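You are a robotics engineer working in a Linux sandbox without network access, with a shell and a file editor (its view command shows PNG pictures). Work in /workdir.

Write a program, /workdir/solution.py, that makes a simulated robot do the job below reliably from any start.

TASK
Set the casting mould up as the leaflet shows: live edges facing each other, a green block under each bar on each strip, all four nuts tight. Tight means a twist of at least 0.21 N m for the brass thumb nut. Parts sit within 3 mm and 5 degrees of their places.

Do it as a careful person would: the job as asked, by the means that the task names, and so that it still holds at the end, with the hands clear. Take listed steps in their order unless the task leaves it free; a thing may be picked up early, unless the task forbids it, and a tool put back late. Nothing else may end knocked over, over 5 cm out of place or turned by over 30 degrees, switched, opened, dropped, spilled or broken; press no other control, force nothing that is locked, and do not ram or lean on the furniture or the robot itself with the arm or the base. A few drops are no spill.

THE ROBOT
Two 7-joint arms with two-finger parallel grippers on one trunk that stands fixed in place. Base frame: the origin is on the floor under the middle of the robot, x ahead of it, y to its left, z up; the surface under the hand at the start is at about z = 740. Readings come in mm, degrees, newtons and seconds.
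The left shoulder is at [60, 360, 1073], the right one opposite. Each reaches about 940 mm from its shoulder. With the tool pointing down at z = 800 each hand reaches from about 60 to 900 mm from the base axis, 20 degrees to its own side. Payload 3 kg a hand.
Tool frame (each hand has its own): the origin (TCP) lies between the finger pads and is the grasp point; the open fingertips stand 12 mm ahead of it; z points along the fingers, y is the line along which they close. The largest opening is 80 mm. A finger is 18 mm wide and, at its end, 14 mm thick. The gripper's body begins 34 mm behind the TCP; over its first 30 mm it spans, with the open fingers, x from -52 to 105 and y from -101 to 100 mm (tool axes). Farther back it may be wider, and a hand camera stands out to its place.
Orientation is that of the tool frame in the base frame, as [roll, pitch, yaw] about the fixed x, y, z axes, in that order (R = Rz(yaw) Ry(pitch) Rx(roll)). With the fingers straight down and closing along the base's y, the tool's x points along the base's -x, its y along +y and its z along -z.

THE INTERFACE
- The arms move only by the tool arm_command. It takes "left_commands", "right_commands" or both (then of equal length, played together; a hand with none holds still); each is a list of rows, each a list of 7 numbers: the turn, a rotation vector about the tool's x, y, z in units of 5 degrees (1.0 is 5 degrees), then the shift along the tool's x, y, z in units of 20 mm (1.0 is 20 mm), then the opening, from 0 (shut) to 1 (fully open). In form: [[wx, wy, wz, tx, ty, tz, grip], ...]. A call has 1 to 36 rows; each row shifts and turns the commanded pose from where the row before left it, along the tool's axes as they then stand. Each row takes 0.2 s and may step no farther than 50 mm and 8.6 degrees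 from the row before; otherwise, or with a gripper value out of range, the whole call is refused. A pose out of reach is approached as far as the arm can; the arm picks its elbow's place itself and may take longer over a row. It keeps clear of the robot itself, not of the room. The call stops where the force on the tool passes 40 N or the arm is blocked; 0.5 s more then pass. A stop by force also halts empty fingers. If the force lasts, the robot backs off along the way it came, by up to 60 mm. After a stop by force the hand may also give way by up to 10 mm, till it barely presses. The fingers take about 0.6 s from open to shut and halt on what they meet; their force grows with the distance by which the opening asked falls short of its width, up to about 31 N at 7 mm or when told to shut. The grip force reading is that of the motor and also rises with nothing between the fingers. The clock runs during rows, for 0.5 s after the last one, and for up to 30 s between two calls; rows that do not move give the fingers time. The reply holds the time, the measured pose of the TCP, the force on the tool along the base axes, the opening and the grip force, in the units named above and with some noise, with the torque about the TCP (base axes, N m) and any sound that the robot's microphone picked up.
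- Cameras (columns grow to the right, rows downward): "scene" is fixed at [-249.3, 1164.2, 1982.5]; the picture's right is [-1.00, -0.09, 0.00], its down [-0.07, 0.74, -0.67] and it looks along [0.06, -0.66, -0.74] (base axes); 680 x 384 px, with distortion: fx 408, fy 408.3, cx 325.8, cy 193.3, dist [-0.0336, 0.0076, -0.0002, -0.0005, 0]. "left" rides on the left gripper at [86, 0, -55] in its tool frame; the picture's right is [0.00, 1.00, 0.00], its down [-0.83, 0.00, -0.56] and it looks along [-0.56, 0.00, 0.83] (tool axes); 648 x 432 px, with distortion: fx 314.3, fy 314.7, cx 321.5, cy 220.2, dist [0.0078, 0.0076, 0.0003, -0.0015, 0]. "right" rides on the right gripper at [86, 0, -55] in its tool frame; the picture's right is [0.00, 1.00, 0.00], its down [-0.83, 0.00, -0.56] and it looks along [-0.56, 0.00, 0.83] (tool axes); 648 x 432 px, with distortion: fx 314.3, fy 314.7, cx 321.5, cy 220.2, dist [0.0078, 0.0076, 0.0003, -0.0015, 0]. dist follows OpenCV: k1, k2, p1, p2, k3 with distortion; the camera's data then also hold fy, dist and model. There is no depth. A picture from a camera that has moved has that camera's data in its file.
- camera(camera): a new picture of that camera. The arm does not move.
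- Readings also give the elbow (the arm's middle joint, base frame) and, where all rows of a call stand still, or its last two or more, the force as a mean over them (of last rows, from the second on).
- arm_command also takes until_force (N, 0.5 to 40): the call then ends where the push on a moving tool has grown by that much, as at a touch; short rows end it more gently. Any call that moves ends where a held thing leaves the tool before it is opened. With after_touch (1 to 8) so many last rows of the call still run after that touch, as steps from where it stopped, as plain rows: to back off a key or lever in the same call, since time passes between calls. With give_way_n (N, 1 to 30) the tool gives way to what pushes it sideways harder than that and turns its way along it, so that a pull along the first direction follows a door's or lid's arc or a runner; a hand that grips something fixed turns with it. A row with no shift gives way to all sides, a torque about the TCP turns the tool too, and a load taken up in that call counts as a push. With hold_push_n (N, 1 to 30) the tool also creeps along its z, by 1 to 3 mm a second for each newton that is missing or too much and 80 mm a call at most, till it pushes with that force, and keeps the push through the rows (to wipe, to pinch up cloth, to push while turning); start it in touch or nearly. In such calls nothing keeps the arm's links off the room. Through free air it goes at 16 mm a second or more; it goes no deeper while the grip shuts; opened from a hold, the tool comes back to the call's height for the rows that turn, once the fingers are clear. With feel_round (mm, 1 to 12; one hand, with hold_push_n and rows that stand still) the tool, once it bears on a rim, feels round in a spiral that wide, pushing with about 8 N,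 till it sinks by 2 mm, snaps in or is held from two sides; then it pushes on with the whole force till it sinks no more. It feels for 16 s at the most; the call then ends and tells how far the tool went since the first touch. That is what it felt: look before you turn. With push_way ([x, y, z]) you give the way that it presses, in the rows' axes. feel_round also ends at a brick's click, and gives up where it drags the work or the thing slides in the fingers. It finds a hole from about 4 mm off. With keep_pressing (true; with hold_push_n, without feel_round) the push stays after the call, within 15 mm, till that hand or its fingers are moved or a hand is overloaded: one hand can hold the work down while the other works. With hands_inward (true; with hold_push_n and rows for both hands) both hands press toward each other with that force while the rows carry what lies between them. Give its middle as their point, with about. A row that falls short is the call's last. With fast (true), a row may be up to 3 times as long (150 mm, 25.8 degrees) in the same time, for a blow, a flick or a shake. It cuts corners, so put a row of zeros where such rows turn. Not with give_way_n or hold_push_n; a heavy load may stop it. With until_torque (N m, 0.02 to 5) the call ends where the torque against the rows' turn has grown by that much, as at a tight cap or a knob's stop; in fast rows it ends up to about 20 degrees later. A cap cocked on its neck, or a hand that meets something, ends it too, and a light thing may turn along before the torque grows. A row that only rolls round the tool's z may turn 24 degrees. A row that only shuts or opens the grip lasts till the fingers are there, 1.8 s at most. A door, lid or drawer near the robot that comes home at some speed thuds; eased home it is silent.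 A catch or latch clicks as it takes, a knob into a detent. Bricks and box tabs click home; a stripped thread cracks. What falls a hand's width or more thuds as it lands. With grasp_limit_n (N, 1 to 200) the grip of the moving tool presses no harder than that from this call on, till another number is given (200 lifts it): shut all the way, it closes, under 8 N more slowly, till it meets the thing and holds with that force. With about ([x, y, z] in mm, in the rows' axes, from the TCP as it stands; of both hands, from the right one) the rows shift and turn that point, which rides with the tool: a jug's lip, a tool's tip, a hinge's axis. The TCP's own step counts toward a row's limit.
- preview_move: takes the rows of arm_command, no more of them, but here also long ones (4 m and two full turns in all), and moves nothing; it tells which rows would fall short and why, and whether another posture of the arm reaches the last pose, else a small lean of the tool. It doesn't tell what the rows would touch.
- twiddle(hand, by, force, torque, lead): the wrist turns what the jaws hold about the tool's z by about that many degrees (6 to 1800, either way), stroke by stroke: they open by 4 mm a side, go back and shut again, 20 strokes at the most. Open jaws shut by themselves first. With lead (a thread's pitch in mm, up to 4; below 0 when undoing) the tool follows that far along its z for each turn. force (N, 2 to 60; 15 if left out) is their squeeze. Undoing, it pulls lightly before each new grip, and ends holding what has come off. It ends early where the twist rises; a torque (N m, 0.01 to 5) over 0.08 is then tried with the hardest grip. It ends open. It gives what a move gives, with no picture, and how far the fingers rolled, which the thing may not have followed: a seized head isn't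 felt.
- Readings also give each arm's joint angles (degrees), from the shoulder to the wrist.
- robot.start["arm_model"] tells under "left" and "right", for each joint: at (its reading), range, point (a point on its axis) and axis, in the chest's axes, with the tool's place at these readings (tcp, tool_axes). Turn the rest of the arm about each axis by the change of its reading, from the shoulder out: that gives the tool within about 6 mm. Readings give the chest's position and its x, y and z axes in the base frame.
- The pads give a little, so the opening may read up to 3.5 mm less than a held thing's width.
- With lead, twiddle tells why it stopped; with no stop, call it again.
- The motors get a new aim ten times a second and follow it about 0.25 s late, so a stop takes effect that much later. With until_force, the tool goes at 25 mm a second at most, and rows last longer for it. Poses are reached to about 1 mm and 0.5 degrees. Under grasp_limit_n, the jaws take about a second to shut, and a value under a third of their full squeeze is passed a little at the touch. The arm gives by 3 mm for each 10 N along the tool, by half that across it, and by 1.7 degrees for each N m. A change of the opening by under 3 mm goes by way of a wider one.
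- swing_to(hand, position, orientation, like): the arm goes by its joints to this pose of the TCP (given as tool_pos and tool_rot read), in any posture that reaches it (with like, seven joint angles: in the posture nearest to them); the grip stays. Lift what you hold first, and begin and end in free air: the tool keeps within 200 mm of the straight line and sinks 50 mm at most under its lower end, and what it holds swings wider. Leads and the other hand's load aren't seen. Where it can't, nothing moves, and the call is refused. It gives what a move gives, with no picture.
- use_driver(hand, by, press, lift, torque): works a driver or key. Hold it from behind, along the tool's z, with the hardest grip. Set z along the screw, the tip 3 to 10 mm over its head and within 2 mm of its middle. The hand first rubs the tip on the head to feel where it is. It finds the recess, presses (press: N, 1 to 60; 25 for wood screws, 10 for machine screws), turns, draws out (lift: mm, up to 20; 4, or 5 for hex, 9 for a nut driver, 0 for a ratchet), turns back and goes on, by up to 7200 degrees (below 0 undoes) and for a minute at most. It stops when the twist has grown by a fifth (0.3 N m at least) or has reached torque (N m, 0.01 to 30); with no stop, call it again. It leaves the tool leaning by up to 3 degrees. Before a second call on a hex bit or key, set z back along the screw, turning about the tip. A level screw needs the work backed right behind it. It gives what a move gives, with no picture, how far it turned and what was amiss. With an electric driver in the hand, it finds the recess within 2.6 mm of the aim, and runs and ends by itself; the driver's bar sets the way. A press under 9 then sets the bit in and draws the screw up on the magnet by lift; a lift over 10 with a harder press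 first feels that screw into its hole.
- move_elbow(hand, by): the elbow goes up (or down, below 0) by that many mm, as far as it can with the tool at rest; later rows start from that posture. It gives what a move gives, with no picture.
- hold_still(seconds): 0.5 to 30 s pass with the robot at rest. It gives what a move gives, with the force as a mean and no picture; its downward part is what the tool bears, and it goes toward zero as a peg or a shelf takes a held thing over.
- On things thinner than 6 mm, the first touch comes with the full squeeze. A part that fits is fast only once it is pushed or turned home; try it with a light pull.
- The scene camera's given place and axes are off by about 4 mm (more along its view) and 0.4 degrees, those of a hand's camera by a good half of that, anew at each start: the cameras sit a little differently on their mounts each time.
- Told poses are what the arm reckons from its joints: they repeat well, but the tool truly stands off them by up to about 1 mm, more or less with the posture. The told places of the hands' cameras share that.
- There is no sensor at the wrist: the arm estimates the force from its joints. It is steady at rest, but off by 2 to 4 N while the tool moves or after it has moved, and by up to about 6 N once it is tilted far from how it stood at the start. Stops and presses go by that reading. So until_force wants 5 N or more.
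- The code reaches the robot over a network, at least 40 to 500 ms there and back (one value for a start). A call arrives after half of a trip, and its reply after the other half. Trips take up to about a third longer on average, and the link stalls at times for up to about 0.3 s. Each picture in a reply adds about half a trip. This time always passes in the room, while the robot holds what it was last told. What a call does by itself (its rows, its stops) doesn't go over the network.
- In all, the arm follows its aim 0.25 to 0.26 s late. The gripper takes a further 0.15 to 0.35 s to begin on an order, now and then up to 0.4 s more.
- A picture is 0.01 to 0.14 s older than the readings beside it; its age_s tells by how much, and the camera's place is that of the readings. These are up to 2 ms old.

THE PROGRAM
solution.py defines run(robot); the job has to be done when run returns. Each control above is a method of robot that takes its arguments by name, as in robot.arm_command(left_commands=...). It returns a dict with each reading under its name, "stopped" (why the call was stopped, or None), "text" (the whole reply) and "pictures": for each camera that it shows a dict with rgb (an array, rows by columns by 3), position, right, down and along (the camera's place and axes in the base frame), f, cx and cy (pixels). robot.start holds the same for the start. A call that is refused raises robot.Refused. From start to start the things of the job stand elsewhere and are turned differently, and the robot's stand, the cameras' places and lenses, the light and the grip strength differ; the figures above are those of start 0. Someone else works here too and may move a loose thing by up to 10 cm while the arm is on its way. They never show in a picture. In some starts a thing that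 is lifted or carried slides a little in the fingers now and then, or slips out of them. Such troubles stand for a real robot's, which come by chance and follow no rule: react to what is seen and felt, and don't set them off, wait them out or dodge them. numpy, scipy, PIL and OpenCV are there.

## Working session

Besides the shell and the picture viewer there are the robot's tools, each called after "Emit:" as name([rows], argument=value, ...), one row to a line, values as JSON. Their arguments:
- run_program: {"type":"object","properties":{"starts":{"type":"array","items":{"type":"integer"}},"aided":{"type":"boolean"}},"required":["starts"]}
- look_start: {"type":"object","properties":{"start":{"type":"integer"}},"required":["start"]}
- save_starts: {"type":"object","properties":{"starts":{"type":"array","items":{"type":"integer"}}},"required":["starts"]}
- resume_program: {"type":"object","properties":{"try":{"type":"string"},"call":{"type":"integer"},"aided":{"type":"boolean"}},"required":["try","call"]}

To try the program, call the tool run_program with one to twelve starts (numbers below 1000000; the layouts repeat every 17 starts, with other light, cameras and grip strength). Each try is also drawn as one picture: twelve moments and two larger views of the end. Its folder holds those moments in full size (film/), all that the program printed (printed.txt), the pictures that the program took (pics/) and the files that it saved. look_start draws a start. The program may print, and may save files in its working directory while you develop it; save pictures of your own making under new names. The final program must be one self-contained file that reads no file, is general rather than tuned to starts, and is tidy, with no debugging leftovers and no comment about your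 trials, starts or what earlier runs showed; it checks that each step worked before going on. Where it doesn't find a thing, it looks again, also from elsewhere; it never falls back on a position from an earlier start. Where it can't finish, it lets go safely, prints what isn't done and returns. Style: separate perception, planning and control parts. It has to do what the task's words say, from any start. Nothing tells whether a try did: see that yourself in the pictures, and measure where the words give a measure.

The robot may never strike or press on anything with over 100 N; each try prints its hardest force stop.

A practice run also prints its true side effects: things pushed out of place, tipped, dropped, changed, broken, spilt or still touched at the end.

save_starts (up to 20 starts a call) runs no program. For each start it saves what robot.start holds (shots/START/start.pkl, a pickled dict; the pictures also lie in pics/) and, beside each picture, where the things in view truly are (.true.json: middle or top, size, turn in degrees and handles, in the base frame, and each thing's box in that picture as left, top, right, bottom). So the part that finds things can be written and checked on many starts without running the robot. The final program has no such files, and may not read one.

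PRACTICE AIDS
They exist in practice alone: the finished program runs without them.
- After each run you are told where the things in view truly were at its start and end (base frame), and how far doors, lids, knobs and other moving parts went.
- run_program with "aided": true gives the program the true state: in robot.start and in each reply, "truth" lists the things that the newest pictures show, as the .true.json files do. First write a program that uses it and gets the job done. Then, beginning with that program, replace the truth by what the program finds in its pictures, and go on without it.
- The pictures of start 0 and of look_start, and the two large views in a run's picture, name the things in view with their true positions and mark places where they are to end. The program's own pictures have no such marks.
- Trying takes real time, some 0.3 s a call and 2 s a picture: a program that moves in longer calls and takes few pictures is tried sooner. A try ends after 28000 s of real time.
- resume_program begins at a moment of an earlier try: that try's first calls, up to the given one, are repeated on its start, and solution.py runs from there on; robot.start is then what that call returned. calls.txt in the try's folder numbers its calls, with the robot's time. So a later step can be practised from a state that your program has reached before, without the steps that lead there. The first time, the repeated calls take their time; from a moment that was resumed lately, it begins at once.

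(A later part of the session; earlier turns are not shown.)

Emit:
run_program(starts=[53,55,56,57,58,59,61,62,63,64,65,66], aided=true)

```text
start 53: the program ran to its end; ended at 1068 s after 647 calls; force stops 0; side effects: none; picture: runs/033_start53/film.png
truly, at the start (base frame, mm): mould base middle [635.0, -6.0, 787.0], turned -92.0 degrees; long mould wall middle [600.0, 195.0, 770.0], turned -180.0 degrees; short mould wall middle [481.0, 423.0, 768.0], turned 107.0 degrees; red live-edge strip middle [617.0, -221.0, 761.0], turned -3.0 degrees; hold-down bar middle [639.0, -350.0, 755.0], turned -180.0 degrees; long mould wall middle [600.0, 255.0, 770.0], turned 0.0 degrees; short mould wall middle [604.0, 360.0, 770.0], turned 126.0 degrees; yellow live-edge strip middle [639.0, -282.0, 761.0], turned -180.0 degrees; hold-down bar middle [639.0, -408.0, 755.0], turned -180.0 degrees; pressure block middle [415.0, 109.0, 751.0], turned 114.0 degrees; pressure block middle [458.0, 13.0, 751.0], turned -125.0 degrees; pressure block middle [413.0, -445.0, 751.0], turned 125.0 degrees; pressure block middle [468.0, -294.0, 760.0], turned 91.0 degrees; brass thumb nut middle [543.0, 500.0, 747.0], turned 175.0 degrees; brass thumb nut middle [426.0, 177.0, 747.0], turned -69.0 degrees; brass thumb nut middle [426.0, 302.0, 747.0], turned -93.0 degrees
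truly, at the end (base frame, mm): mould base middle [633.0, -7.0, 787.0], turned -93.0 degrees; long mould wall middle [577.0, -4.0, 773.0], turned 87.0 degrees; short mould wall middle [639.0, 99.0, 773.0], turned 177.0 degrees; red live-edge strip middle [603.0, -6.0, 770.0], turned 87.0 degrees; hold-down bar middle [637.0, 49.0, 810.0], turned -3.0 degrees; long mould wall middle [690.0, -10.0, 773.0], turned -93.0 degrees; short mould wall middle [629.0, -113.0, 773.0], turned -3.0 degrees; yellow live-edge strip middle [663.0, -8.0, 770.0], turned -93.0 degrees; hold-down bar middle [631.0, -61.0, 810.0], turned 177.0 degrees; pressure block middle [670.0, 46.0, 793.0], turned -157.0 degrees; pressure block middle [603.0, 50.0, 793.0], turned -12.0 degrees; pressure block middle [665.0, -64.0, 793.0], turned 79.0 degrees; pressure block middle [598.0, -59.0, 793.0], turned 45.0 degrees; brass thumb nut middle [707.0, -65.0, 823.0], turned 160.0 degrees; brass thumb nut middle [713.0, 44.0, 823.0], turned -102.0 degrees; brass thumb nut middle [554.0, -57.0, 823.0], turned 129.0 degrees
.23 
[635|1048]   roll 30 tw -72/-46 z 831.3 w 28.2 F [-0.3  2.2  0.2] Tz 0.30 
[636|1049]   roll 30 tw -102/-73 z 831.4 w 26.4 F [-0.6  1.4 -0.9] Tz -0.22 
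[637|1050]   roll 30 tw -132/-100 z 831.4 w 28.5 F [ 1.5  2.  -0.3] Tz -0.06 
[645|1060]  base [632.9  -6.7 757.6] h-93.0 t0.0 d [ 0.1 -0.9 -0.5  0.1]  ERR[-0.1  0.3 -0.4] t0
[645|1060]  confirm yellow strip NONE [662.9  -8.5 769.3] h-93.1 t1.4
[645|1060]  confirm block NONE [597.8 -59.  792.2] h-0.6 t1.5
[645|1060]  confirm block NONE [664.6 -64.  791.8] h-3.0 t2.2
The mould is set up and all four nuts are tight.
[647|1068] END 15:19:58

start 55: the program ran to its end; ended at 1187 s after 727 calls; force stops 0; side effects: none; picture: runs/033_start55/film.png
truly, at the start (base frame, mm): mould base middle [826.0, 1.0, 787.0], turned -90.0 degrees; long mould wall middle [893.0, 215.0, 770.0], turned 179.0 degrees; short mould wall middle [725.0, 315.0, 770.0], turned -180.0 degrees; red live-edge strip middle [664.0, -58.0, 752.0], turned -76.0 degrees; hold-down bar middle [840.0, -366.0, 755.0], turned -180.0 degrees; long mould wall middle [800.0, 255.0, 770.0], turned 0.0 degrees; short mould wall middle [702.0, 434.0, 761.0], turned 8.0 degrees; yellow live-edge strip middle [840.0, -298.0, 761.0], turned -180.0 degrees; hold-down bar middle [840.0, -424.0, 755.0], turned -180.0 degrees; pressure block middle [674.0, -187.0, 755.0], turned 127.0 degrees; pressure block middle [824.0, -235.0, 760.0], turned 117.0 degrees; pressure block middle [753.0, -234.0, 760.0], turned -85.0 degrees; pressure block middle [618.0, -449.0, 751.0], turned 21.0 degrees; brass thumb nut middle [666.0, 137.0, 747.0], turned -131.0 degrees; brass thumb nut middle [723.0, 368.0, 756.0], turned -87.0 degrees; brass thumb nut middle [843.0, 292.0, 756.0], turned 74.0 degrees
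truly, at the end (base frame, mm): mould base middle [701.0, 1.0, 787.0], turned -88.0 degrees; long mould wall middle [645.0, -1.0, 773.0], turned 92.0 degrees; short mould wall middle [705.0, -105.0, 773.0], turned -178.0 degrees; red live-edge strip middle [672.0, -1.0, 770.0], turned 91.0 degrees; hold-down bar middle [702.0, -55.0, 810.0], turned -178.0 degrees; long mould wall middle [757.0, 3.0, 773.0], turned -88.0 degrees; short mould wall middle [696.0, 107.0, 773.0], turned 2.0 degrees; yellow live-edge strip middle [731.0, 2.0, 770.0], turned -88.0 degrees; hold-down bar middle [698.0, 55.0, 810.0], turned -178.0 degrees; pressure block middle [736.0, -54.0, 793.0], turned -131.0 degrees; pressure block middle [668.0, -56.0, 793.0], turned -2.0 degrees; brass thumb nut middle [780.0, -51.0, 823.0], turned -160.0 degrees; brass thumb nut middle [626.0, -57.0, 823.0], turned 146.0 degrees; brass thumb nut middle [776.0, 59.0, 823.0], turned 14.0 degrees; brass thumb nut middle [622.0, 53.0, 823.0], turned -75.0 degrees
4/-49 z 832.2 w 26.2 F [-5.3 -0.2  1.4] Tz 0.50 
[713|1162]   roll 30 tw -94/-76 z 831.7 w 27.3 F [-3.7  2.9  2.2] Tz 0.32 
[714|1164]   roll 30 tw -124/-104 z 832.5 w 27.3 F [1.5 2.5 0.3] Tz -0.17 
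[716|1171]   close w 27.1 F [-0.1  3.2 -0.1] Tz -0.30 G 34.1
[717|1172]   roll 30 tw 71/70 z 832.1 w 28.3 F [-1.1  2.9  1.2] Tz 0.08 
[725|1181]  confirm yellow strip NONE [730.8   1.6 770.3] h-87.8 t1.6
[725|1181]  confirm block NONE [735.8 -53.6 792.6] h2.1 t2.6
[725|1181]  confirm block NONE [667.9 -55.8 792.6] h-0.5 t2.6
The mould is set up and all four nuts are tight.
[727|1187] END 15:23:09

start 56: the program ran to its end; ended at 1663 s after 858 calls; force stops 0; side effects: none; picture: runs/033_start56/film.png
truly, at the start (base frame, mm): mould base middle [573.0, 130.0, 787.0], turned 107.0 degrees; long mould wall middle [550.0, 345.0, 770.0], turned -180.0 degrees; short mould wall middle [736.0, 502.0, 766.0], turned 10.0 degrees; red live-edge strip middle [590.0, -78.0, 761.0], turned -180.0 degrees; hold-down bar middle [590.0, -217.0, 755.0], turned -180.0 degrees; long mould wall middle [550.0, 405.0, 770.0], turned 0.0 degrees; short mould wall middle [611.0, 623.0, 761.0], turned -162.0 degrees; yellow live-edge strip middle [590.0, -148.0, 761.0], turned -180.0 degrees; hold-down bar middle [590.0, -275.0, 755.0], turned -180.0 degrees; brass thumb nut middle [480.0, 590.0, 747.0], turned -72.0 degrees; brass thumb nut middle [389.0, 471.0, 749.0], turned 135.0 degrees; brass thumb nut middle [564.0, 471.0, 756.0], turned 135.0 degrees; brass thumb nut middle [682.0, 443.0, 756.0], turned -1.0 degrees; pink polishing cloth middle [797.0, -202.0, 765.0], its own corners [[826.0, -301.0, 747.0], [739.0, -260.0, 747.0], [741.0, -109.0, 751.0], [821.0, -142.0, 745.0]], 30% lying open; laundry basket middle [840.0, -205.0, 790.0], turned -90.0 degrees; timber parts board middle [550.0, -175.0, 744.0], turned -90.0 degrees
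truly, at the end (base frame, mm): mould base middle [573.0, 129.0, 787.0], turned 107.0 degrees; long mould wall middle [520.0, 112.0, 773.0], turned 107.0 degrees; short mould wall middle [606.0, 28.0, 773.0], turned -162.0 degrees; red live-edge strip middle [546.0, 119.0, 770.0], turned 107.0 degrees; hold-down bar middle [556.0, 181.0, 810.0], turned -163.0 degrees; long mould wall middle [627.0, 146.0, 773.0], turned -73.0 degrees; short mould wall middle [541.0, 230.0, 773.0], turned -163.0 degrees; yellow live-edge strip middle [602.0, 138.0, 770.0], turned -73.0 degrees; hold-down bar middle [590.0, 76.0, 810.0], turned -163.0 degrees; pressure block middle [526.0, 172.0, 793.0], turned 84.0 degrees; pressure block middle [588.0, 191.0, 793.0], turned 13.0 degrees; pressure block middle [621.0, 87.0, 793.0], turned 173.0 degrees; pressure block middle [558.0, 66.0, 793.0], turned 123.0 degrees; brass thumb nut middle [483.0, 158.0, 823.0], turned -37.0 degrees; brass thumb nut middle [663.0, 99.0, 823.0], turned -63.0 degrees; brass thumb nut middle [516.0, 53.0, 823.0], turned 24.0 degrees
4/-15 z 831.6 w 26.5 F [-8.4 -0.9  4.1] Tz 0.42 
[846|1640]   roll 30 tw -54/-42 z 831.6 w 27.2 F [-7.1 -2.2  0.6] Tz 0.25 
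[847|1641]   roll 30 tw -84/-69 z 831.8 w 27.4 F [-1.8 -0.8  2.4] Tz -0.20 
[848|1643]   roll 30 tw -114/-96 z 831.7 w 28.1 F [-2.6 -3.5  0.8] Tz 0.24 
[856|1655]  confirm block NONE [588.2 191.4 793.1] h-0.1 t2.6
[856|1655]  confirm block NONE [524.7 171.7 793.2] h-0.1 t5.7
[856|1655]  confirm block NONE [621.5  86.7 792.4] h17.5 t0.8
[856|1655]  confirm block NONE [558.4  66.  792.6] h-134.8 t2.8
The mould is set up and all four nuts are tight.
[858|1662] END 15:38:23

start 57: the program ran to its end; ended at 1137 s after 615 calls; force stops 0; side effects: none; picture: runs/033_start57/film.png
truly, at the start (base frame, mm): mould base middle [436.0, 73.0, 787.0], turned 158.0 degrees; long mould wall middle [450.0, 295.0, 770.0], turned 180.0 degrees; short mould wall middle [536.0, 532.0, 767.0], turned -86.0 degrees; red live-edge strip middle [477.0, -137.0, 761.0], turned -5.0 degrees; hold-down bar middle [490.0, -267.0, 755.0], turned -180.0 degrees; long mould wall middle [450.0, 355.0, 770.0], turned 0.0 degrees; short mould wall middle [331.0, 582.0, 761.0], turned 122.0 degrees; yellow live-edge strip middle [514.0, -219.0, 761.0], turned -2.0 degrees; hold-down bar middle [506.0, -312.0, 755.0], turned -5.0 degrees; pressure block middle [315.0, -206.0, 760.0], turned -37.0 degrees; pressure block middle [281.0, -265.0, 751.0], turned 94.0 degrees; pressure block middle [369.0, -264.0, 760.0], turned 142.0 degrees; pressure block middle [335.0, -160.0, 760.0], turned -72.0 degrees; brass thumb nut middle [624.0, 459.0, 747.0], turned 124.0 degrees; brass thumb nut middle [406.0, 256.0, 751.0], turned -85.0 degrees; wall parts board middle [450.0, 385.0, 748.0], turned -90.0 degrees
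truly, at the end (base frame, mm): mould base middle [436.0, 74.0, 787.0], turned 158.0 degrees; long mould wall middle [415.0, 22.0, 773.0], turned 158.0 degrees; short mould wall middle [535.0, 34.0, 773.0], turned -112.0 degrees; red live-edge strip middle [425.0, 45.0, 770.0], turned 158.0 degrees; hold-down bar middle [385.0, 94.0, 810.0], turned -112.0 degrees; long mould wall middle [457.0, 126.0, 773.0], turned -22.0 degrees; short mould wall middle [338.0, 114.0, 773.0], turned 68.0 degrees; yellow live-edge strip middle [446.0, 101.0, 770.0], turned -23.0 degrees; hold-down bar middle [487.0, 52.0, 810.0], turned 68.0 degrees; pressure block middle [372.0, 62.0, 793.0], turned -37.0 degrees; pressure block middle [474.0, 22.0, 793.0], turned 162.0 degrees; pressure block middle [500.0, 84.0, 793.0], turned -173.0 degrees; pressure block middle [398.0, 124.0, 793.0], turned -95.0 degrees; brass thumb nut middle [413.0, 166.0, 823.0], turned -5.0 degrees; brass thumb nut middle [458.0, -18.0, 823.0], turned 115.0 degrees; brass thumb nut middle [356.0, 23.0, 823.0], turned -21.0 degrees
   roll 30 tw -115/-76 z 832.8 w 27.4 F [-0.3 -2.2  1.3] Tz 0.01 
[603|1111]   roll 30 tw -145/-104 z 832.8 w 28.5 F [-2.7  0.3  1.7] Tz 0.19 
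[607|1120] SWING left [3.4, -5.8, 23.3, 126.5, 2.7, 58.7, 25.1]
[613|1131]  confirm yellow strip NONE [446.  100.2 769.7] h-22.5 t0.4
[613|1131]  confirm block NONE [397.5 123.3 792.4] h46.2 t1.6
[613|1131]  confirm block NONE [499.9  83.3 792.5] h68.2 t2.5
[613|1131]  confirm block NONE [473.2  21.3 792.5] h-0.1 t2.5
[613|1131]  confirm block NONE [369.7  63.8 794.4] h78.1 t93.6
The mould is set up and all four nuts are tight.
[615|1137] END 15:21:43

start 58: the program ran to its end; ended at 1050 s after 557 calls; force stops 0; side effects: none; picture: runs/033_start58/film.png
truly, at the start (base frame, mm): mould base middle [530.0, 80.0, 787.0], turned 167.0 degrees; long mould wall middle [550.0, 295.0, 770.0], turned 180.0 degrees; short mould wall middle [526.0, 424.0, 770.0], turned -53.0 degrees; red live-edge strip middle [478.0, -108.0, 761.0], turned 10.0 degrees; hold-down bar middle [590.0, -267.0, 755.0], turned -180.0 degrees; long mould wall middle [550.0, 355.0, 770.0], turned 0.0 degrees; short mould wall middle [776.0, 469.0, 761.0], turned -29.0 degrees; yellow live-edge strip middle [590.0, -198.0, 761.0], turned -180.0 degrees; hold-down bar middle [590.0, -325.0, 755.0], turned -180.0 degrees; pressure block middle [621.0, -76.0, 751.0], turned 115.0 degrees; pressure block middle [447.0, -244.0, 760.0], turned 102.0 degrees; pressure block middle [365.0, -197.0, 751.0], turned 0.0 degrees; pressure block middle [635.0, -126.0, 760.0], turned 126.0 degrees; brass thumb nut middle [467.0, 503.0, 756.0], turned -17.0 degrees; brass thumb nut middle [587.0, 529.0, 747.0], turned 47.0 degrees; brass thumb nut middle [620.0, 238.0, 747.0], turned 25.0 degrees
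truly, at the end (base frame, mm): mould base middle [529.0, 79.0, 787.0], turned 167.0 degrees; long mould wall middle [517.0, 25.0, 773.0], turned 167.0 degrees; short mould wall middle [426.0, 103.0, 773.0], turned -103.0 degrees; red live-edge strip middle [524.0, 50.0, 770.0], turned 167.0 degrees; hold-down bar middle [583.0, 67.0, 810.0], turned -103.0 degrees; long mould wall middle [542.0, 134.0, 773.0], turned -13.0 degrees; short mould wall middle [633.0, 57.0, 773.0], turned -103.0 degrees; yellow live-edge strip middle [537.0, 109.0, 770.0], turned -13.0 degrees; hold-down bar middle [476.0, 91.0, 810.0], turned -103.0 degrees; pressure block middle [483.0, 125.0, 793.0], turned 93.0 degrees; pressure block middle [469.0, 59.0, 793.0], turned 124.0 degrees; pressure block middle [576.0, 35.0, 793.0], turned 46.0 degrees; pressure block middle [590.0, 99.0, 793.0], turned 172.0 degrees; brass thumb nut middle [493.0, 167.0, 823.0], turned -87.0 degrees; brass thumb nut middle [459.0, 16.0, 823.0], turned 100.0 degrees; brass thumb nut middle [566.0, -8.0, 823.0], turned 87.0 degrees
 831.6 w 26.4 F [ 1.  -0.2 -1.7] Tz 0.23 
[544|1025]   roll 30 tw -13/9 z 831.5 w 26.4 F [-1.9  1.1  2. ] Tz 0.30 
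[545|1027]   roll 30 tw -43/-18 z 831.6 w 27.7 F [-0.5  1.3  1.6] Tz 0.35 
[546|1028]   roll 30 tw -73/-45 z 831.7 w 27.1 F [-1.4  1.2  0. ] Tz -0.02 
[547|1030]   roll 30 tw -103/-73 z 831.9 w 28.4 F [1.4 0.1 0.1] Tz 0.22 
[555|1040]  confirm block NONE [576.5  34.8 792.7] h77.3 t2.0
[555|1040]  confirm block NONE [469.5  59.4 791.9] h0.0 t3.6
[555|1040]  confirm block NONE [592.   97.3 794.6] h175.6 t84.2
The mould is set up and all four nuts are tight.
[557|1050] END 15:19:26

start 59: the program ran to its end; ended at 1366 s after 721 calls; force stops 0; side effects: none; picture: runs/033_start59/film.png
truly, at the start (base frame, mm): mould base middle [519.0, 34.0, 787.0], turned 95.0 degrees; long mould wall middle [550.0, 245.0, 770.0], turned -180.0 degrees; short mould wall middle [596.0, 450.0, 770.0], turned 52.0 degrees; red live-edge strip middle [590.0, -178.0, 761.0], turned -180.0 degrees; hold-down bar middle [590.0, -317.0, 755.0], turned -180.0 degrees; long mould wall middle [550.0, 305.0, 770.0], turned 0.0 degrees; short mould wall middle [625.0, 365.0, 770.0], turned -180.0 degrees; yellow live-edge strip middle [590.0, -248.0, 761.0], turned -180.0 degrees; hold-down bar middle [534.0, -364.0, 755.0], turned -5.0 degrees; pressure block middle [377.0, -71.0, 751.0], turned -14.0 degrees; pressure block middle [381.0, -215.0, 752.0], turned 88.0 degrees; pressure block middle [346.0, -308.0, 751.0], turned 20.0 degrees; pressure block middle [384.0, -354.0, 751.0], turned -33.0 degrees; brass thumb nut middle [476.0, 490.0, 747.0], turned 91.0 degrees; brass thumb nut middle [482.0, 432.0, 756.0], turned -156.0 degrees; brass thumb nut middle [377.0, 397.0, 747.0], turned -82.0 degrees
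truly, at the end (base frame, mm): mould base middle [520.0, 30.0, 787.0], turned 93.0 degrees; long mould wall middle [464.0, 28.0, 773.0], turned 93.0 degrees; short mould wall middle [526.0, -76.0, 773.0], turned 2.0 degrees; red live-edge strip middle [490.0, 30.0, 770.0], turned 93.0 degrees; hold-down bar middle [518.0, 86.0, 810.0], turned 3.0 degrees; long mould wall middle [576.0, 33.0, 773.0], turned -87.0 degrees; short mould wall middle [514.0, 136.0, 773.0], turned -177.0 degrees; yellow live-edge strip middle [550.0, 33.0, 770.0], turned -87.0 degrees; hold-down bar middle [523.0, -25.0, 810.0], turned 2.0 degrees; pressure block middle [555.0, -22.0, 793.0], turned -83.0 degrees; pressure block middle [488.0, -26.0, 793.0], turned -27.0 degrees; brass thumb nut middle [446.0, -29.0, 823.0], turned 128.0 degrees; brass thumb nut middle [594.0, 89.0, 823.0], turned -45.0 degrees; brass thumb nut middle [440.0, 81.0, 825.0], turned 63.0 degrees; brass thumb nut middle [600.0, -21.0, 823.0], turned -166.0 degrees; wall parts board middle [550.0, 335.0, 748.0], turned -90.0 degrees
/83 z 832.1 w 26.5 F [-1.6  1.9  0.6] Tz -0.39 
[708|1344]   roll 30 tw 33/57 z 832.2 w 28.1 F [-2.4  2.9  1.4] Tz 0.05 
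[709|1346]   roll 30 tw 3/31 z 832.3 w 27.7 F [-3.   0.8 -0.2] Tz 0.27 
[710|1347]   roll 30 tw -27/2 z 832.3 w 26.5 F [-4.1  1.1 -0.1] Tz -0.19 
[711|1349]   roll 30 tw -57/-24 z 832.3 w 28.1 F [-4.5  3.1  5. ] Tz 0.00 
[719|1360]  confirm block NONE [489.4 -25.2 792.1] h-0.4 t1.7
[719|1360]  confirm block NONE [550.1  88.  792. ] h2.9 t2.2
[719|1360]  confirm block NONE [483.9  83.9 790.7] h2.9 t0.5
The mould is set up and all four nuts are tight.
[721|1366] END 15:28:31

start 61: the program ran to its end; ended at 1060 s after 581 calls; force stops 0; side effects: none; picture: runs/033_start61/film.png
truly, at the start (base frame, mm): mould base middle [484.0, 194.0, 787.0], turned -92.0 degrees; long mould wall middle [273.0, 428.0, 761.0], turned -89.0 degrees; short mould wall middle [572.0, 567.0, 770.0], turned 120.0 degrees; red live-edge strip middle [490.0, -28.0, 761.0], turned -180.0 degrees; hold-down bar middle [490.0, -167.0, 755.0], turned -180.0 degrees; long mould wall middle [450.0, 455.0, 770.0], turned 0.0 degrees; short mould wall middle [391.0, 661.0, 761.0], turned -97.0 degrees; yellow live-edge strip middle [490.0, -98.0, 761.0], turned -180.0 degrees; hold-down bar middle [490.0, -225.0, 755.0], turned -180.0 degrees; pressure block middle [352.0, 76.0, 751.0], turned -180.0 degrees; pressure block middle [260.0, 113.0, 751.0], turned -114.0 degrees; pressure block middle [343.0, -37.0, 760.0], turned 28.0 degrees; pressure block middle [276.0, -268.0, 751.0], turned 113.0 degrees; brass thumb nut middle [452.0, 573.0, 756.0], turned 146.0 degrees; brass thumb nut middle [302.0, 229.0, 747.0], turned -108.0 degrees; brass thumb nut middle [669.0, 541.0, 747.0], turned -74.0 degrees
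truly, at the end (base frame, mm): mould base middle [482.0, 195.0, 787.0], turned -92.0 degrees; long mould wall middle [426.0, 196.0, 773.0], turned 88.0 degrees; short mould wall middle [486.0, 300.0, 773.0], turned 178.0 degrees; red live-edge strip middle [454.0, 195.0, 770.0], turned 90.0 degrees; hold-down bar middle [484.0, 250.0, 810.0], turned -2.0 degrees; long mould wall middle [538.0, 192.0, 773.0], turned -92.0 degrees; short mould wall middle [479.0, 88.0, 773.0], turned 178.0 degrees; yellow live-edge strip middle [512.0, 194.0, 770.0], turned -92.0 degrees; hold-down bar middle [480.0, 140.0, 810.0], turned -2.0 degrees; pressure block middle [515.0, 139.0, 793.0], turned -22.0 degrees; pressure block middle [451.0, 251.0, 793.0], turned -23.0 degrees; pressure block middle [447.0, 141.0, 793.0], turned 118.0 degrees; pressure block middle [519.0, 248.0, 793.0], turned -135.0 degrees; brass thumb nut middle [561.0, 247.0, 823.0], turned 150.0 degrees; brass thumb nut middle [557.0, 137.0, 823.0], turned -82.0 degrees; brass thumb nut middle [403.0, 142.0, 823.0], turned 116.0 degrees
|1034]   roll 30 tw -104/-88 z 831.0 w 27.8 F [ 1.6 -1.5 -0.5] Tz 0.31 
[568|1035]   roll 30 tw -134/-116 z 831.0 w 26.6 F [0.5 0.5 1.4] Tz -0.30 
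[570|1041]   close w 26.6 F [ 0.8 -1.   0.2] Tz -0.22 G 31.5
[571|1043]   roll 30 tw 61/66 z 830.1 w 28.5 F [-0.1 -1.5  0.1] Tz 0.16 
[579|1052]  confirm block NONE [450.5 250.7 791.7] h0.3 t1.1
[579|1052]  confirm block NONE [518.6 248.8 791.7] h0.3 t2.8
[579|1052]  confirm block NONE [515.2 138.4 791.9] h-1.9 t2.2
[579|1052]  confirm block NONE [447.1 140.7 792.7] h0.4 t3.1
The mould is set up and all four nuts are tight.
[581|1060] END 15:21:20

start 62: the program ran to its end; ended at 1143 s after 623 calls; force stops 0; side effects: none; picture: runs/033_start62/film.png
truly, at the start (base frame, mm): mould base middle [458.0, 99.0, 787.0], turned -91.0 degrees; long mould wall middle [301.0, 134.0, 761.0], turned 76.0 degrees; short mould wall middle [277.0, 434.0, 761.0], turned 92.0 degrees; red live-edge strip middle [490.0, -128.0, 761.0], turned -180.0 degrees; hold-down bar middle [490.0, -267.0, 755.0], turned -180.0 degrees; long mould wall middle [601.0, 106.0, 761.0], turned 90.0 degrees; short mould wall middle [592.0, 429.0, 770.0], turned 159.0 degrees; yellow live-edge strip middle [490.0, -198.0, 761.0], turned -180.0 degrees; hold-down bar middle [490.0, -325.0, 755.0], turned -180.0 degrees; pressure block middle [340.0, -321.0, 760.0], turned -179.0 degrees; pressure block middle [265.0, -251.0, 751.0], turned 61.0 degrees; pressure block middle [341.0, -154.0, 760.0], turned 100.0 degrees; pressure block middle [281.0, -195.0, 751.0], turned 26.0 degrees; brass thumb nut middle [462.0, 352.0, 756.0], turned 106.0 degrees; brass thumb nut middle [407.0, 528.0, 747.0], turned -22.0 degrees; brass thumb nut middle [483.0, 439.0, 756.0], turned 65.0 degrees
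truly, at the end (base frame, mm): mould base middle [456.0, 100.0, 787.0], turned -91.0 degrees; long mould wall middle [400.0, 101.0, 773.0], turned 89.0 degrees; short mould wall middle [454.0, -6.0, 773.0], turned -1.0 degrees; red live-edge strip middle [426.0, 100.0, 770.0], turned 88.0 degrees; hold-down bar middle [457.0, 155.0, 810.0], turned -1.0 degrees; long mould wall middle [513.0, 98.0, 773.0], turned -91.0 degrees; short mould wall middle [460.0, 205.0, 773.0], turned 179.0 degrees; yellow live-edge strip middle [486.0, 99.0, 770.0], turned -92.0 degrees; hold-down bar middle [456.0, 45.0, 810.0], turned -1.0 degrees; pressure block middle [422.0, 45.0, 793.0], turned -67.0 degrees; pressure block middle [425.0, 156.0, 793.0], turned -170.0 degrees; pressure block middle [490.0, 45.0, 793.0], turned 32.0 degrees; pressure block middle [492.0, 154.0, 793.0], turned -155.0 degrees; brass thumb nut middle [378.0, 47.0, 823.0], turned -9.0 degrees; brass thumb nut middle [381.0, 157.0, 823.0], turned -66.0 degrees; brass thumb nut middle [535.0, 154.0, 823.0], turned 71.0 degrees
 tw -92/-49 z 831.2 w 28.2 F [1.4 1.4 0.3] Tz 0.05 
[609|1116]   roll 30 tw -122/-76 z 831.5 w 27.2 F [ 0.7 -1.7 -0.6] Tz 0.24 
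[610|1117]   roll 30 tw -152/-106 z 831.5 w 27.2 F [ 0.9  0.3 -1.8] Tz -0.21 
[612|1123]   close w 27.2 F [-0.3  0.7 -0.2] Tz -0.16 G 37.8
[613|1125]   roll 30 tw 43/71 z 830.1 w 28.0 F [-0.8 -0.8 -0.3] Tz 0.33 
[621|1134]  confirm block NONE [491.8 153.9 794.3] h-1.2 t4.2
[621|1134]  confirm block NONE [422.7  46.  793.4] h0.4 t1.4
[621|1134]  confirm block NONE [425.  155.9 793.1] h178.8 t1.8
The mould is set up and all four nuts are tight.
[623|1143] END 15:22:11

start 63: the program ran to its end; ended at 1107 s after 608 calls; force stops 0; side effects: none; picture: runs/033_start63/film.png
truly, at the start (base frame, mm): mould base middle [472.0, 28.0, 787.0], turned -90.0 degrees; long mould wall middle [450.0, 245.0, 770.0], turned -180.0 degrees; short mould wall middle [274.0, 206.0, 761.0], turned -105.0 degrees; red live-edge strip middle [490.0, -178.0, 761.0], turned -180.0 degrees; hold-down bar middle [490.0, -317.0, 755.0], turned -180.0 degrees; long mould wall middle [434.0, 414.0, 770.0], turned 90.0 degrees; short mould wall middle [636.0, 429.0, 766.0], turned 6.0 degrees; yellow live-edge strip middle [467.0, -257.0, 761.0], turned -173.0 degrees; hold-down bar middle [490.0, -375.0, 755.0], turned -180.0 degrees; pressure block middle [334.0, -154.0, 760.0], turned 44.0 degrees; pressure block middle [303.0, -28.0, 751.0], turned 52.0 degrees; pressure block middle [281.0, -302.0, 751.0], turned 163.0 degrees; pressure block middle [359.0, -388.0, 760.0], turned -175.0 degrees; brass thumb nut middle [345.0, 364.0, 757.0], turned -39.0 degrees; brass thumb nut middle [297.0, 54.0, 747.0], turned 29.0 degrees; brass thumb nut middle [589.0, 493.0, 747.0], turned -66.0 degrees
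truly, at the end (base frame, mm): mould base middle [470.0, 27.0, 787.0], turned -90.0 degrees; long mould wall middle [527.0, 27.0, 773.0], turned -90.0 degrees; short mould wall middle [471.0, -78.0, 773.0], turned 180.0 degrees; red live-edge strip middle [441.0, 26.0, 770.0], turned 90.0 degrees; hold-down bar middle [470.0, 83.0, 810.0], turned 0.0 degrees; long mould wall middle [414.0, 28.0, 773.0], turned 90.0 degrees; short mould wall middle [470.0, 133.0, 773.0], turned 0.0 degrees; yellow live-edge strip middle [501.0, 27.0, 770.0], turned -90.0 degrees; hold-down bar middle [470.0, -28.0, 810.0], turned 0.0 degrees; pressure block middle [504.0, -27.0, 793.0], turned -46.0 degrees; pressure block middle [504.0, 82.0, 793.0], turned -172.0 degrees; pressure block middle [437.0, 83.0, 793.0], turned -16.0 degrees; pressure block middle [438.0, -27.0, 793.0], turned -175.0 degrees; brass thumb nut middle [393.0, -28.0, 823.0], turned -129.0 degrees; brass thumb nut middle [547.0, 83.0, 823.0], turned 174.0 degrees; brass thumb nut middle [393.0, 82.0, 824.0], turned -40.0 degrees
90/-88 z 830.9 w 26.3 F [ 0.8 -0.5  0. ] Tz 0.62 
[594|1082]   roll 30 tw -120/-115 z 831.0 w 27.7 F [-4.4 -6.   3.2] Tz 0.56 
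[596|1089]   close w 27.7 F [ 1.7 -2.2  0.5] Tz 0.23 G 41.2
[597|1091]   roll 30 tw 75/64 z 830.7 w 26.4 F [-3.7 -5.  -1.1] Tz -0.14 
[598|1092]   roll 30 tw 45/37 z 830.8 w 28.1 F [-1.3 -0.2  1.1] Tz 0.27 
[606|1100]  confirm yellow strip NONE [500.2  26.7 769.1] h-90.1 t0.9
[606|1100]  confirm block NONE [438.3 -27.6 792.3] h0.4 t1.1
[606|1100]  confirm block NONE [503.8 -27.4 791.8] h0.4 t1.5
The mould is set up and all four nuts are tight.
[608|1106] END 15:22:47

start 64: the program ran to its end; ended at 1177 s after 675 calls; force stops 0; side effects: none; picture: runs/033_start64/film.png
truly, at the start (base frame, mm): mould base middle [494.0, 39.0, 787.0], turned -83.0 degrees; long mould wall middle [500.0, 245.0, 770.0], turned -180.0 degrees; short mould wall middle [537.0, 487.0, 766.0], turned -128.0 degrees; red live-edge strip middle [542.0, -182.0, 761.0], turned 180.0 degrees; hold-down bar middle [542.0, -320.0, 755.0], turned 180.0 degrees; long mould wall middle [367.0, 448.0, 770.0], turned 103.0 degrees; short mould wall middle [788.0, 418.0, 761.0], turned -116.0 degrees; yellow live-edge strip middle [542.0, -251.0, 761.0], turned 180.0 degrees; hold-down bar middle [542.0, -378.0, 755.0], turned 180.0 degrees; pressure block middle [325.0, -290.0, 751.0], turned -105.0 degrees; pressure block middle [326.0, -167.0, 752.0], turned 94.0 degrees; pressure block middle [332.0, -30.0, 751.0], turned -147.0 degrees; pressure block middle [327.0, -211.0, 751.0], turned 98.0 degrees; brass thumb nut middle [448.0, 541.0, 747.0], turned -83.0 degrees; brass thumb nut middle [454.0, 317.0, 757.0], turned -35.0 degrees; brass thumb nut middle [661.0, 221.0, 750.0], turned 90.0 degrees
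truly, at the end (base frame, mm): mould base middle [492.0, 40.0, 787.0], turned -84.0 degrees; long mould wall middle [548.0, 46.0, 773.0], turned -84.0 degrees; short mould wall middle [505.0, -65.0, 773.0], turned 7.0 degrees; red live-edge strip middle [462.0, 37.0, 770.0], turned 96.0 degrees; hold-down bar middle [485.0, 95.0, 810.0], turned 7.0 degrees; long mould wall middle [436.0, 34.0, 773.0], turned 97.0 degrees; short mould wall middle [480.0, 145.0, 773.0], turned 7.0 degrees; yellow live-edge strip middle [523.0, 44.0, 770.0], turned -84.0 degrees; hold-down bar middle [499.0, -15.0, 810.0], turned -174.0 degrees; pressure block middle [520.0, 98.0, 793.0], turned 30.0 degrees; pressure block middle [531.0, -10.0, 793.0], turned -40.0 degrees; pressure block middle [453.0, 90.0, 793.0], turned -14.0 degrees; brass thumb nut middle [409.0, 86.0, 823.0], turned 158.0 degrees; brass thumb nut middle [562.0, 104.0, 823.0], turned -27.0 degrees; brass thumb nut middle [575.0, -5.0, 823.0], turned 173.0 degrees; brass thumb nut middle [422.0, -23.0, 823.0], turned -109.0 degrees
62 z 833.2 w 27.1 F [-1.8 -2.7  2.2] Tz 0.14 
[660|1151]   roll 30 tw -74/-89 z 832.9 w 27.9 F [ 0.5 -0.9  1.1] Tz 0.09 
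[661|1152]   roll 30 tw -104/-115 z 833.0 w 28.5 F [0.2 4.1 2. ] Tz 0.29 
[663|1159]   close w 28.3 F [ 0.3 -1.1  0.4] Tz 0.07 G 21.9
[664|1161]   roll 30 tw 91/58 z 832.4 w 27.1 F [ 0.8 -0.8  2. ] Tz 0.25 
[665|1162]   roll 30 tw 61/32 z 832.3 w 27.9 F [ 0.2 -0.5  1.7] Tz 0.00 
[673|1172]  confirm block NONE [464.9 -17.5 792.9] h-173.5 t0.3
[673|1172]  confirm block NONE [531.7 -10.  792.4] h6.5 t1.8
The mould is set up and all four nuts are tight.
[675|1177] END 15:24:23

start 65: the program ran to its end; ended at 1104 s after 640 calls; force stops 0; side effects: none; picture: runs/033_start65/film.png
truly, at the start (base frame, mm): mould base middle [588.0, 19.0, 787.0], turned -90.0 degrees; long mould wall middle [550.0, 245.0, 770.0], turned -180.0 degrees; short mould wall middle [533.0, 359.0, 770.0], turned 20.0 degrees; red live-edge strip middle [590.0, -178.0, 761.0], turned -180.0 degrees; hold-down bar middle [534.0, -297.0, 755.0], turned -4.0 degrees; long mould wall middle [550.0, 305.0, 770.0], turned 0.0 degrees; short mould wall middle [755.0, 271.0, 761.0], turned -171.0 degrees; yellow live-edge strip middle [590.0, -248.0, 761.0], turned -180.0 degrees; hold-down bar middle [590.0, -375.0, 755.0], turned -180.0 degrees; pressure block middle [410.0, -158.0, 760.0], turned 110.0 degrees; pressure block middle [359.0, -84.0, 751.0], turned -82.0 degrees; pressure block middle [369.0, -284.0, 751.0], turned 46.0 degrees; pressure block middle [373.0, -369.0, 752.0], turned 90.0 degrees; brass thumb nut middle [689.0, 377.0, 756.0], turned 98.0 degrees; brass thumb nut middle [647.0, 206.0, 749.0], turned -67.0 degrees; timber parts board middle [550.0, -275.0, 744.0], turned -90.0 degrees
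truly, at the end (base frame, mm): mould base middle [587.0, 19.0, 787.0], turned -91.0 degrees; long mould wall middle [531.0, 19.0, 773.0], turned 89.0 degrees; short mould wall middle [589.0, 125.0, 773.0], turned -1.0 degrees; red live-edge strip middle [558.0, 19.0, 770.0], turned 89.0 degrees; hold-down bar middle [586.0, -36.0, 810.0], turned 0.0 degrees; long mould wall middle [644.0, 18.0, 773.0], turned -91.0 degrees; short mould wall middle [587.0, -88.0, 773.0], turned 179.0 degrees; yellow live-edge strip middle [618.0, 18.0, 770.0], turned -91.0 degrees; hold-down bar middle [587.0, 75.0, 810.0], turned 179.0 degrees; pressure block middle [622.0, 74.0, 793.0], turned 43.0 degrees; pressure block middle [620.0, -35.0, 793.0], turned -172.0 degrees; pressure block middle [553.0, -35.0, 793.0], turned 23.0 degrees; pressure block middle [555.0, 74.0, 793.0], turned -51.0 degrees; brass thumb nut middle [511.0, 75.0, 823.0], turned 39.0 degrees; brass thumb nut middle [510.0, -35.0, 823.0], turned -9.0 degrees; brass thumb nut middle [665.0, 73.0, 823.0], turned -136.0 degrees
6.4 F [ 5.5  2.3 -1.6] Tz 0.31 
[627|1081]   roll 30 tw -44/-28 z 831.9 w 26.4 F [ 7.5  2.9 -1.4] Tz 0.66 
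[628|1083]   roll 30 tw -74/-56 z 832.0 w 28.1 F [1.1 0.7 0. ] Tz 0.43 
[629|1084]   roll 30 tw -104/-82 z 832.1 w 26.4 F [ 0.1 -0.4 -0.5] Tz 0.70 
[630|1086]   roll 30 tw -134/-109 z 832.1 w 28.1 F [ 1.6  1.3 -0.6] Tz 0.34 
[638|1095]  confirm block NONE [620.4 -36.1 792.1] h-0.7 t2.1
[638|1095]  confirm block NONE [553.3 -35.4 792.1] h-0.7 t1.5
[638|1095]  confirm yellow strip NONE [618.4  18.3 769.7] h-90.9 t1.7
The mould is set up and all four nuts are tight.
[640|1104] END 15:22:42

start 66: the program ran to its end; ended at 1224 s after 708 calls; force stops 0; side effects: none; picture: runs/033_start66/film.png
truly, at the start (base frame, mm): mould base middle [582.0, -76.0, 787.0], turned -93.0 degrees; long mould wall middle [498.0, 391.0, 761.0], turned 3.0 degrees; red live-edge strip middle [590.0, -278.0, 761.0], turned -180.0 degrees; hold-down bar middle [590.0, -417.0, 755.0], turned -180.0 degrees; long mould wall middle [550.0, 205.0, 770.0], turned 0.0 degrees; short mould wall middle [696.0, 326.0, 770.0], turned -17.0 degrees; yellow live-edge strip middle [590.0, -348.0, 761.0], turned -180.0 degrees; hold-down bar middle [590.0, -475.0, 755.0], turned -180.0 degrees; pressure block middle [369.0, -256.0, 751.0], turned -158.0 degrees; pressure block middle [454.0, -446.0, 760.0], turned -98.0 degrees; pressure block middle [438.0, -208.0, 751.0], turned 173.0 degrees; pressure block middle [366.0, -325.0, 751.0], turned -174.0 degrees; brass thumb nut middle [692.0, 101.0, 753.0], turned -7.0 degrees; brass thumb nut middle [509.0, 136.0, 757.0], turned 15.0 degrees; timber parts board middle [550.0, -375.0, 744.0], turned -90.0 degrees; wall parts board middle [550.0, 235.0, 748.0], turned -90.0 degrees
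truly, at the end (base frame, mm): mould base middle [582.0, -75.0, 787.0], turned -92.0 degrees; long mould wall middle [638.0, -78.0, 773.0], turned -92.0 degrees; short mould wall middle [576.0, -182.0, 773.0], turned 177.0 degrees; red live-edge strip middle [552.0, -74.0, 770.0], turned 87.0 degrees; hold-down bar middle [583.0, -21.0, 810.0], turned 178.0 degrees; long mould wall middle [525.0, -73.0, 773.0], turned 87.0 degrees; short mould wall middle [586.0, 30.0, 773.0], turned -2.0 degrees; yellow live-edge strip middle [611.0, -77.0, 770.0], turned -93.0 degrees; hold-down bar middle [579.0, -131.0, 810.0], turned 178.0 degrees; pressure block middle [613.0, -132.0, 793.0], turned 180.0 degrees; pressure block middle [546.0, -129.0, 793.0], turned 128.0 degrees; brass thumb nut middle [656.0, -134.0, 823.0], turned -172.0 degrees; brass thumb nut middle [502.0, -127.0, 823.0], turned -30.0 degrees; brass thumb nut middle [661.0, -24.0, 823.0], turned 169.0 degrees; brass thumb nut middle [507.0, -17.0, 823.0], turned -36.0 degrees; timber parts board middle [550.0, -375.0, 744.0], turned -90.0 degrees
 26.5 F [-0.4  2.2 -0.6] Tz 0.08 
[693|1199]   roll 30 tw -68/-65 z 831.6 w 26.5 F [ 0.3 -0.1  1.5] Tz 0.38 
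[694|1200]   roll 30 tw -98/-93 z 831.3 w 28.5 F [ 1.5 -0.6 -1.1] Tz 0.36 
[695|1202]   roll 30 tw -128/-120 z 831.2 w 26.5 F [-0.4 -2.4  0.8] Tz 0.41 
[697|1208]   close w 26.5 F [-1.4 -3.4  1.8] Tz 0.10 G 27.8
[698|1210]   roll 30 tw 67/57 z 830.9 w 28.1 F [-1.3 -1.5 -0.4] Tz 0.05 
[706|1219]  confirm block NONE [ 546.1 -128.1  793.6] h-92.3 t4.9
[706|1219]  confirm block NONE [ 612.4 -130.7  793.2] h-92.3 t1.8
The mould is set up and all four nuts are tight.
[708|1224] END 15:24:59
```

```bash
cd /workdir; cat dev/brief.sh; wc -l src/*.py; ls runs | tail -20
```

```text
#!/bin/bash
# prints only the remarkable lines of a run's log
cut -c1-${W:-180} /workdir/runs/$1/printed.txt | grep -v '^ *$' | grep -v -e ' close ' -e ' roll ' -e ' take ' -e ' sits .* True' -e 'lower gap -\?[01]\.' -e '\]  base ' -e 'held .* s0\.[6-9].*ERR\[ *-\?[01]\.[0-9 ] *-\?[01]\.[0-9 ] *-\?[01]\.' -e 'confirm .* s0\.[6-9]' -e '-> slot' -e '^.*\] cal ' -e 'confirm block NONE' | awk '/ press /{n++; next} {if(n)print "   ("n" presses)"; n=0; print}'
    18 src/00_head.py
   284 src/10_geometry.py
   361 src/20_vision.py
   266 src/30_search.py
   113 src/35_bench.py
   656 src/40_planning.py
   183 src/50_arm.py
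   465 src/60_skills.py
   162 src/70_job.py
  2508 total
032_start37
032_start39
032_start41
032_start43
032_start44
032_start46
032_start47
032_start50
033_start53
033_start55
033_start56
033_start57
033_start58
033_start59
033_start61
033_start62
033_start63
033_start64
033_start65
033_start66
```

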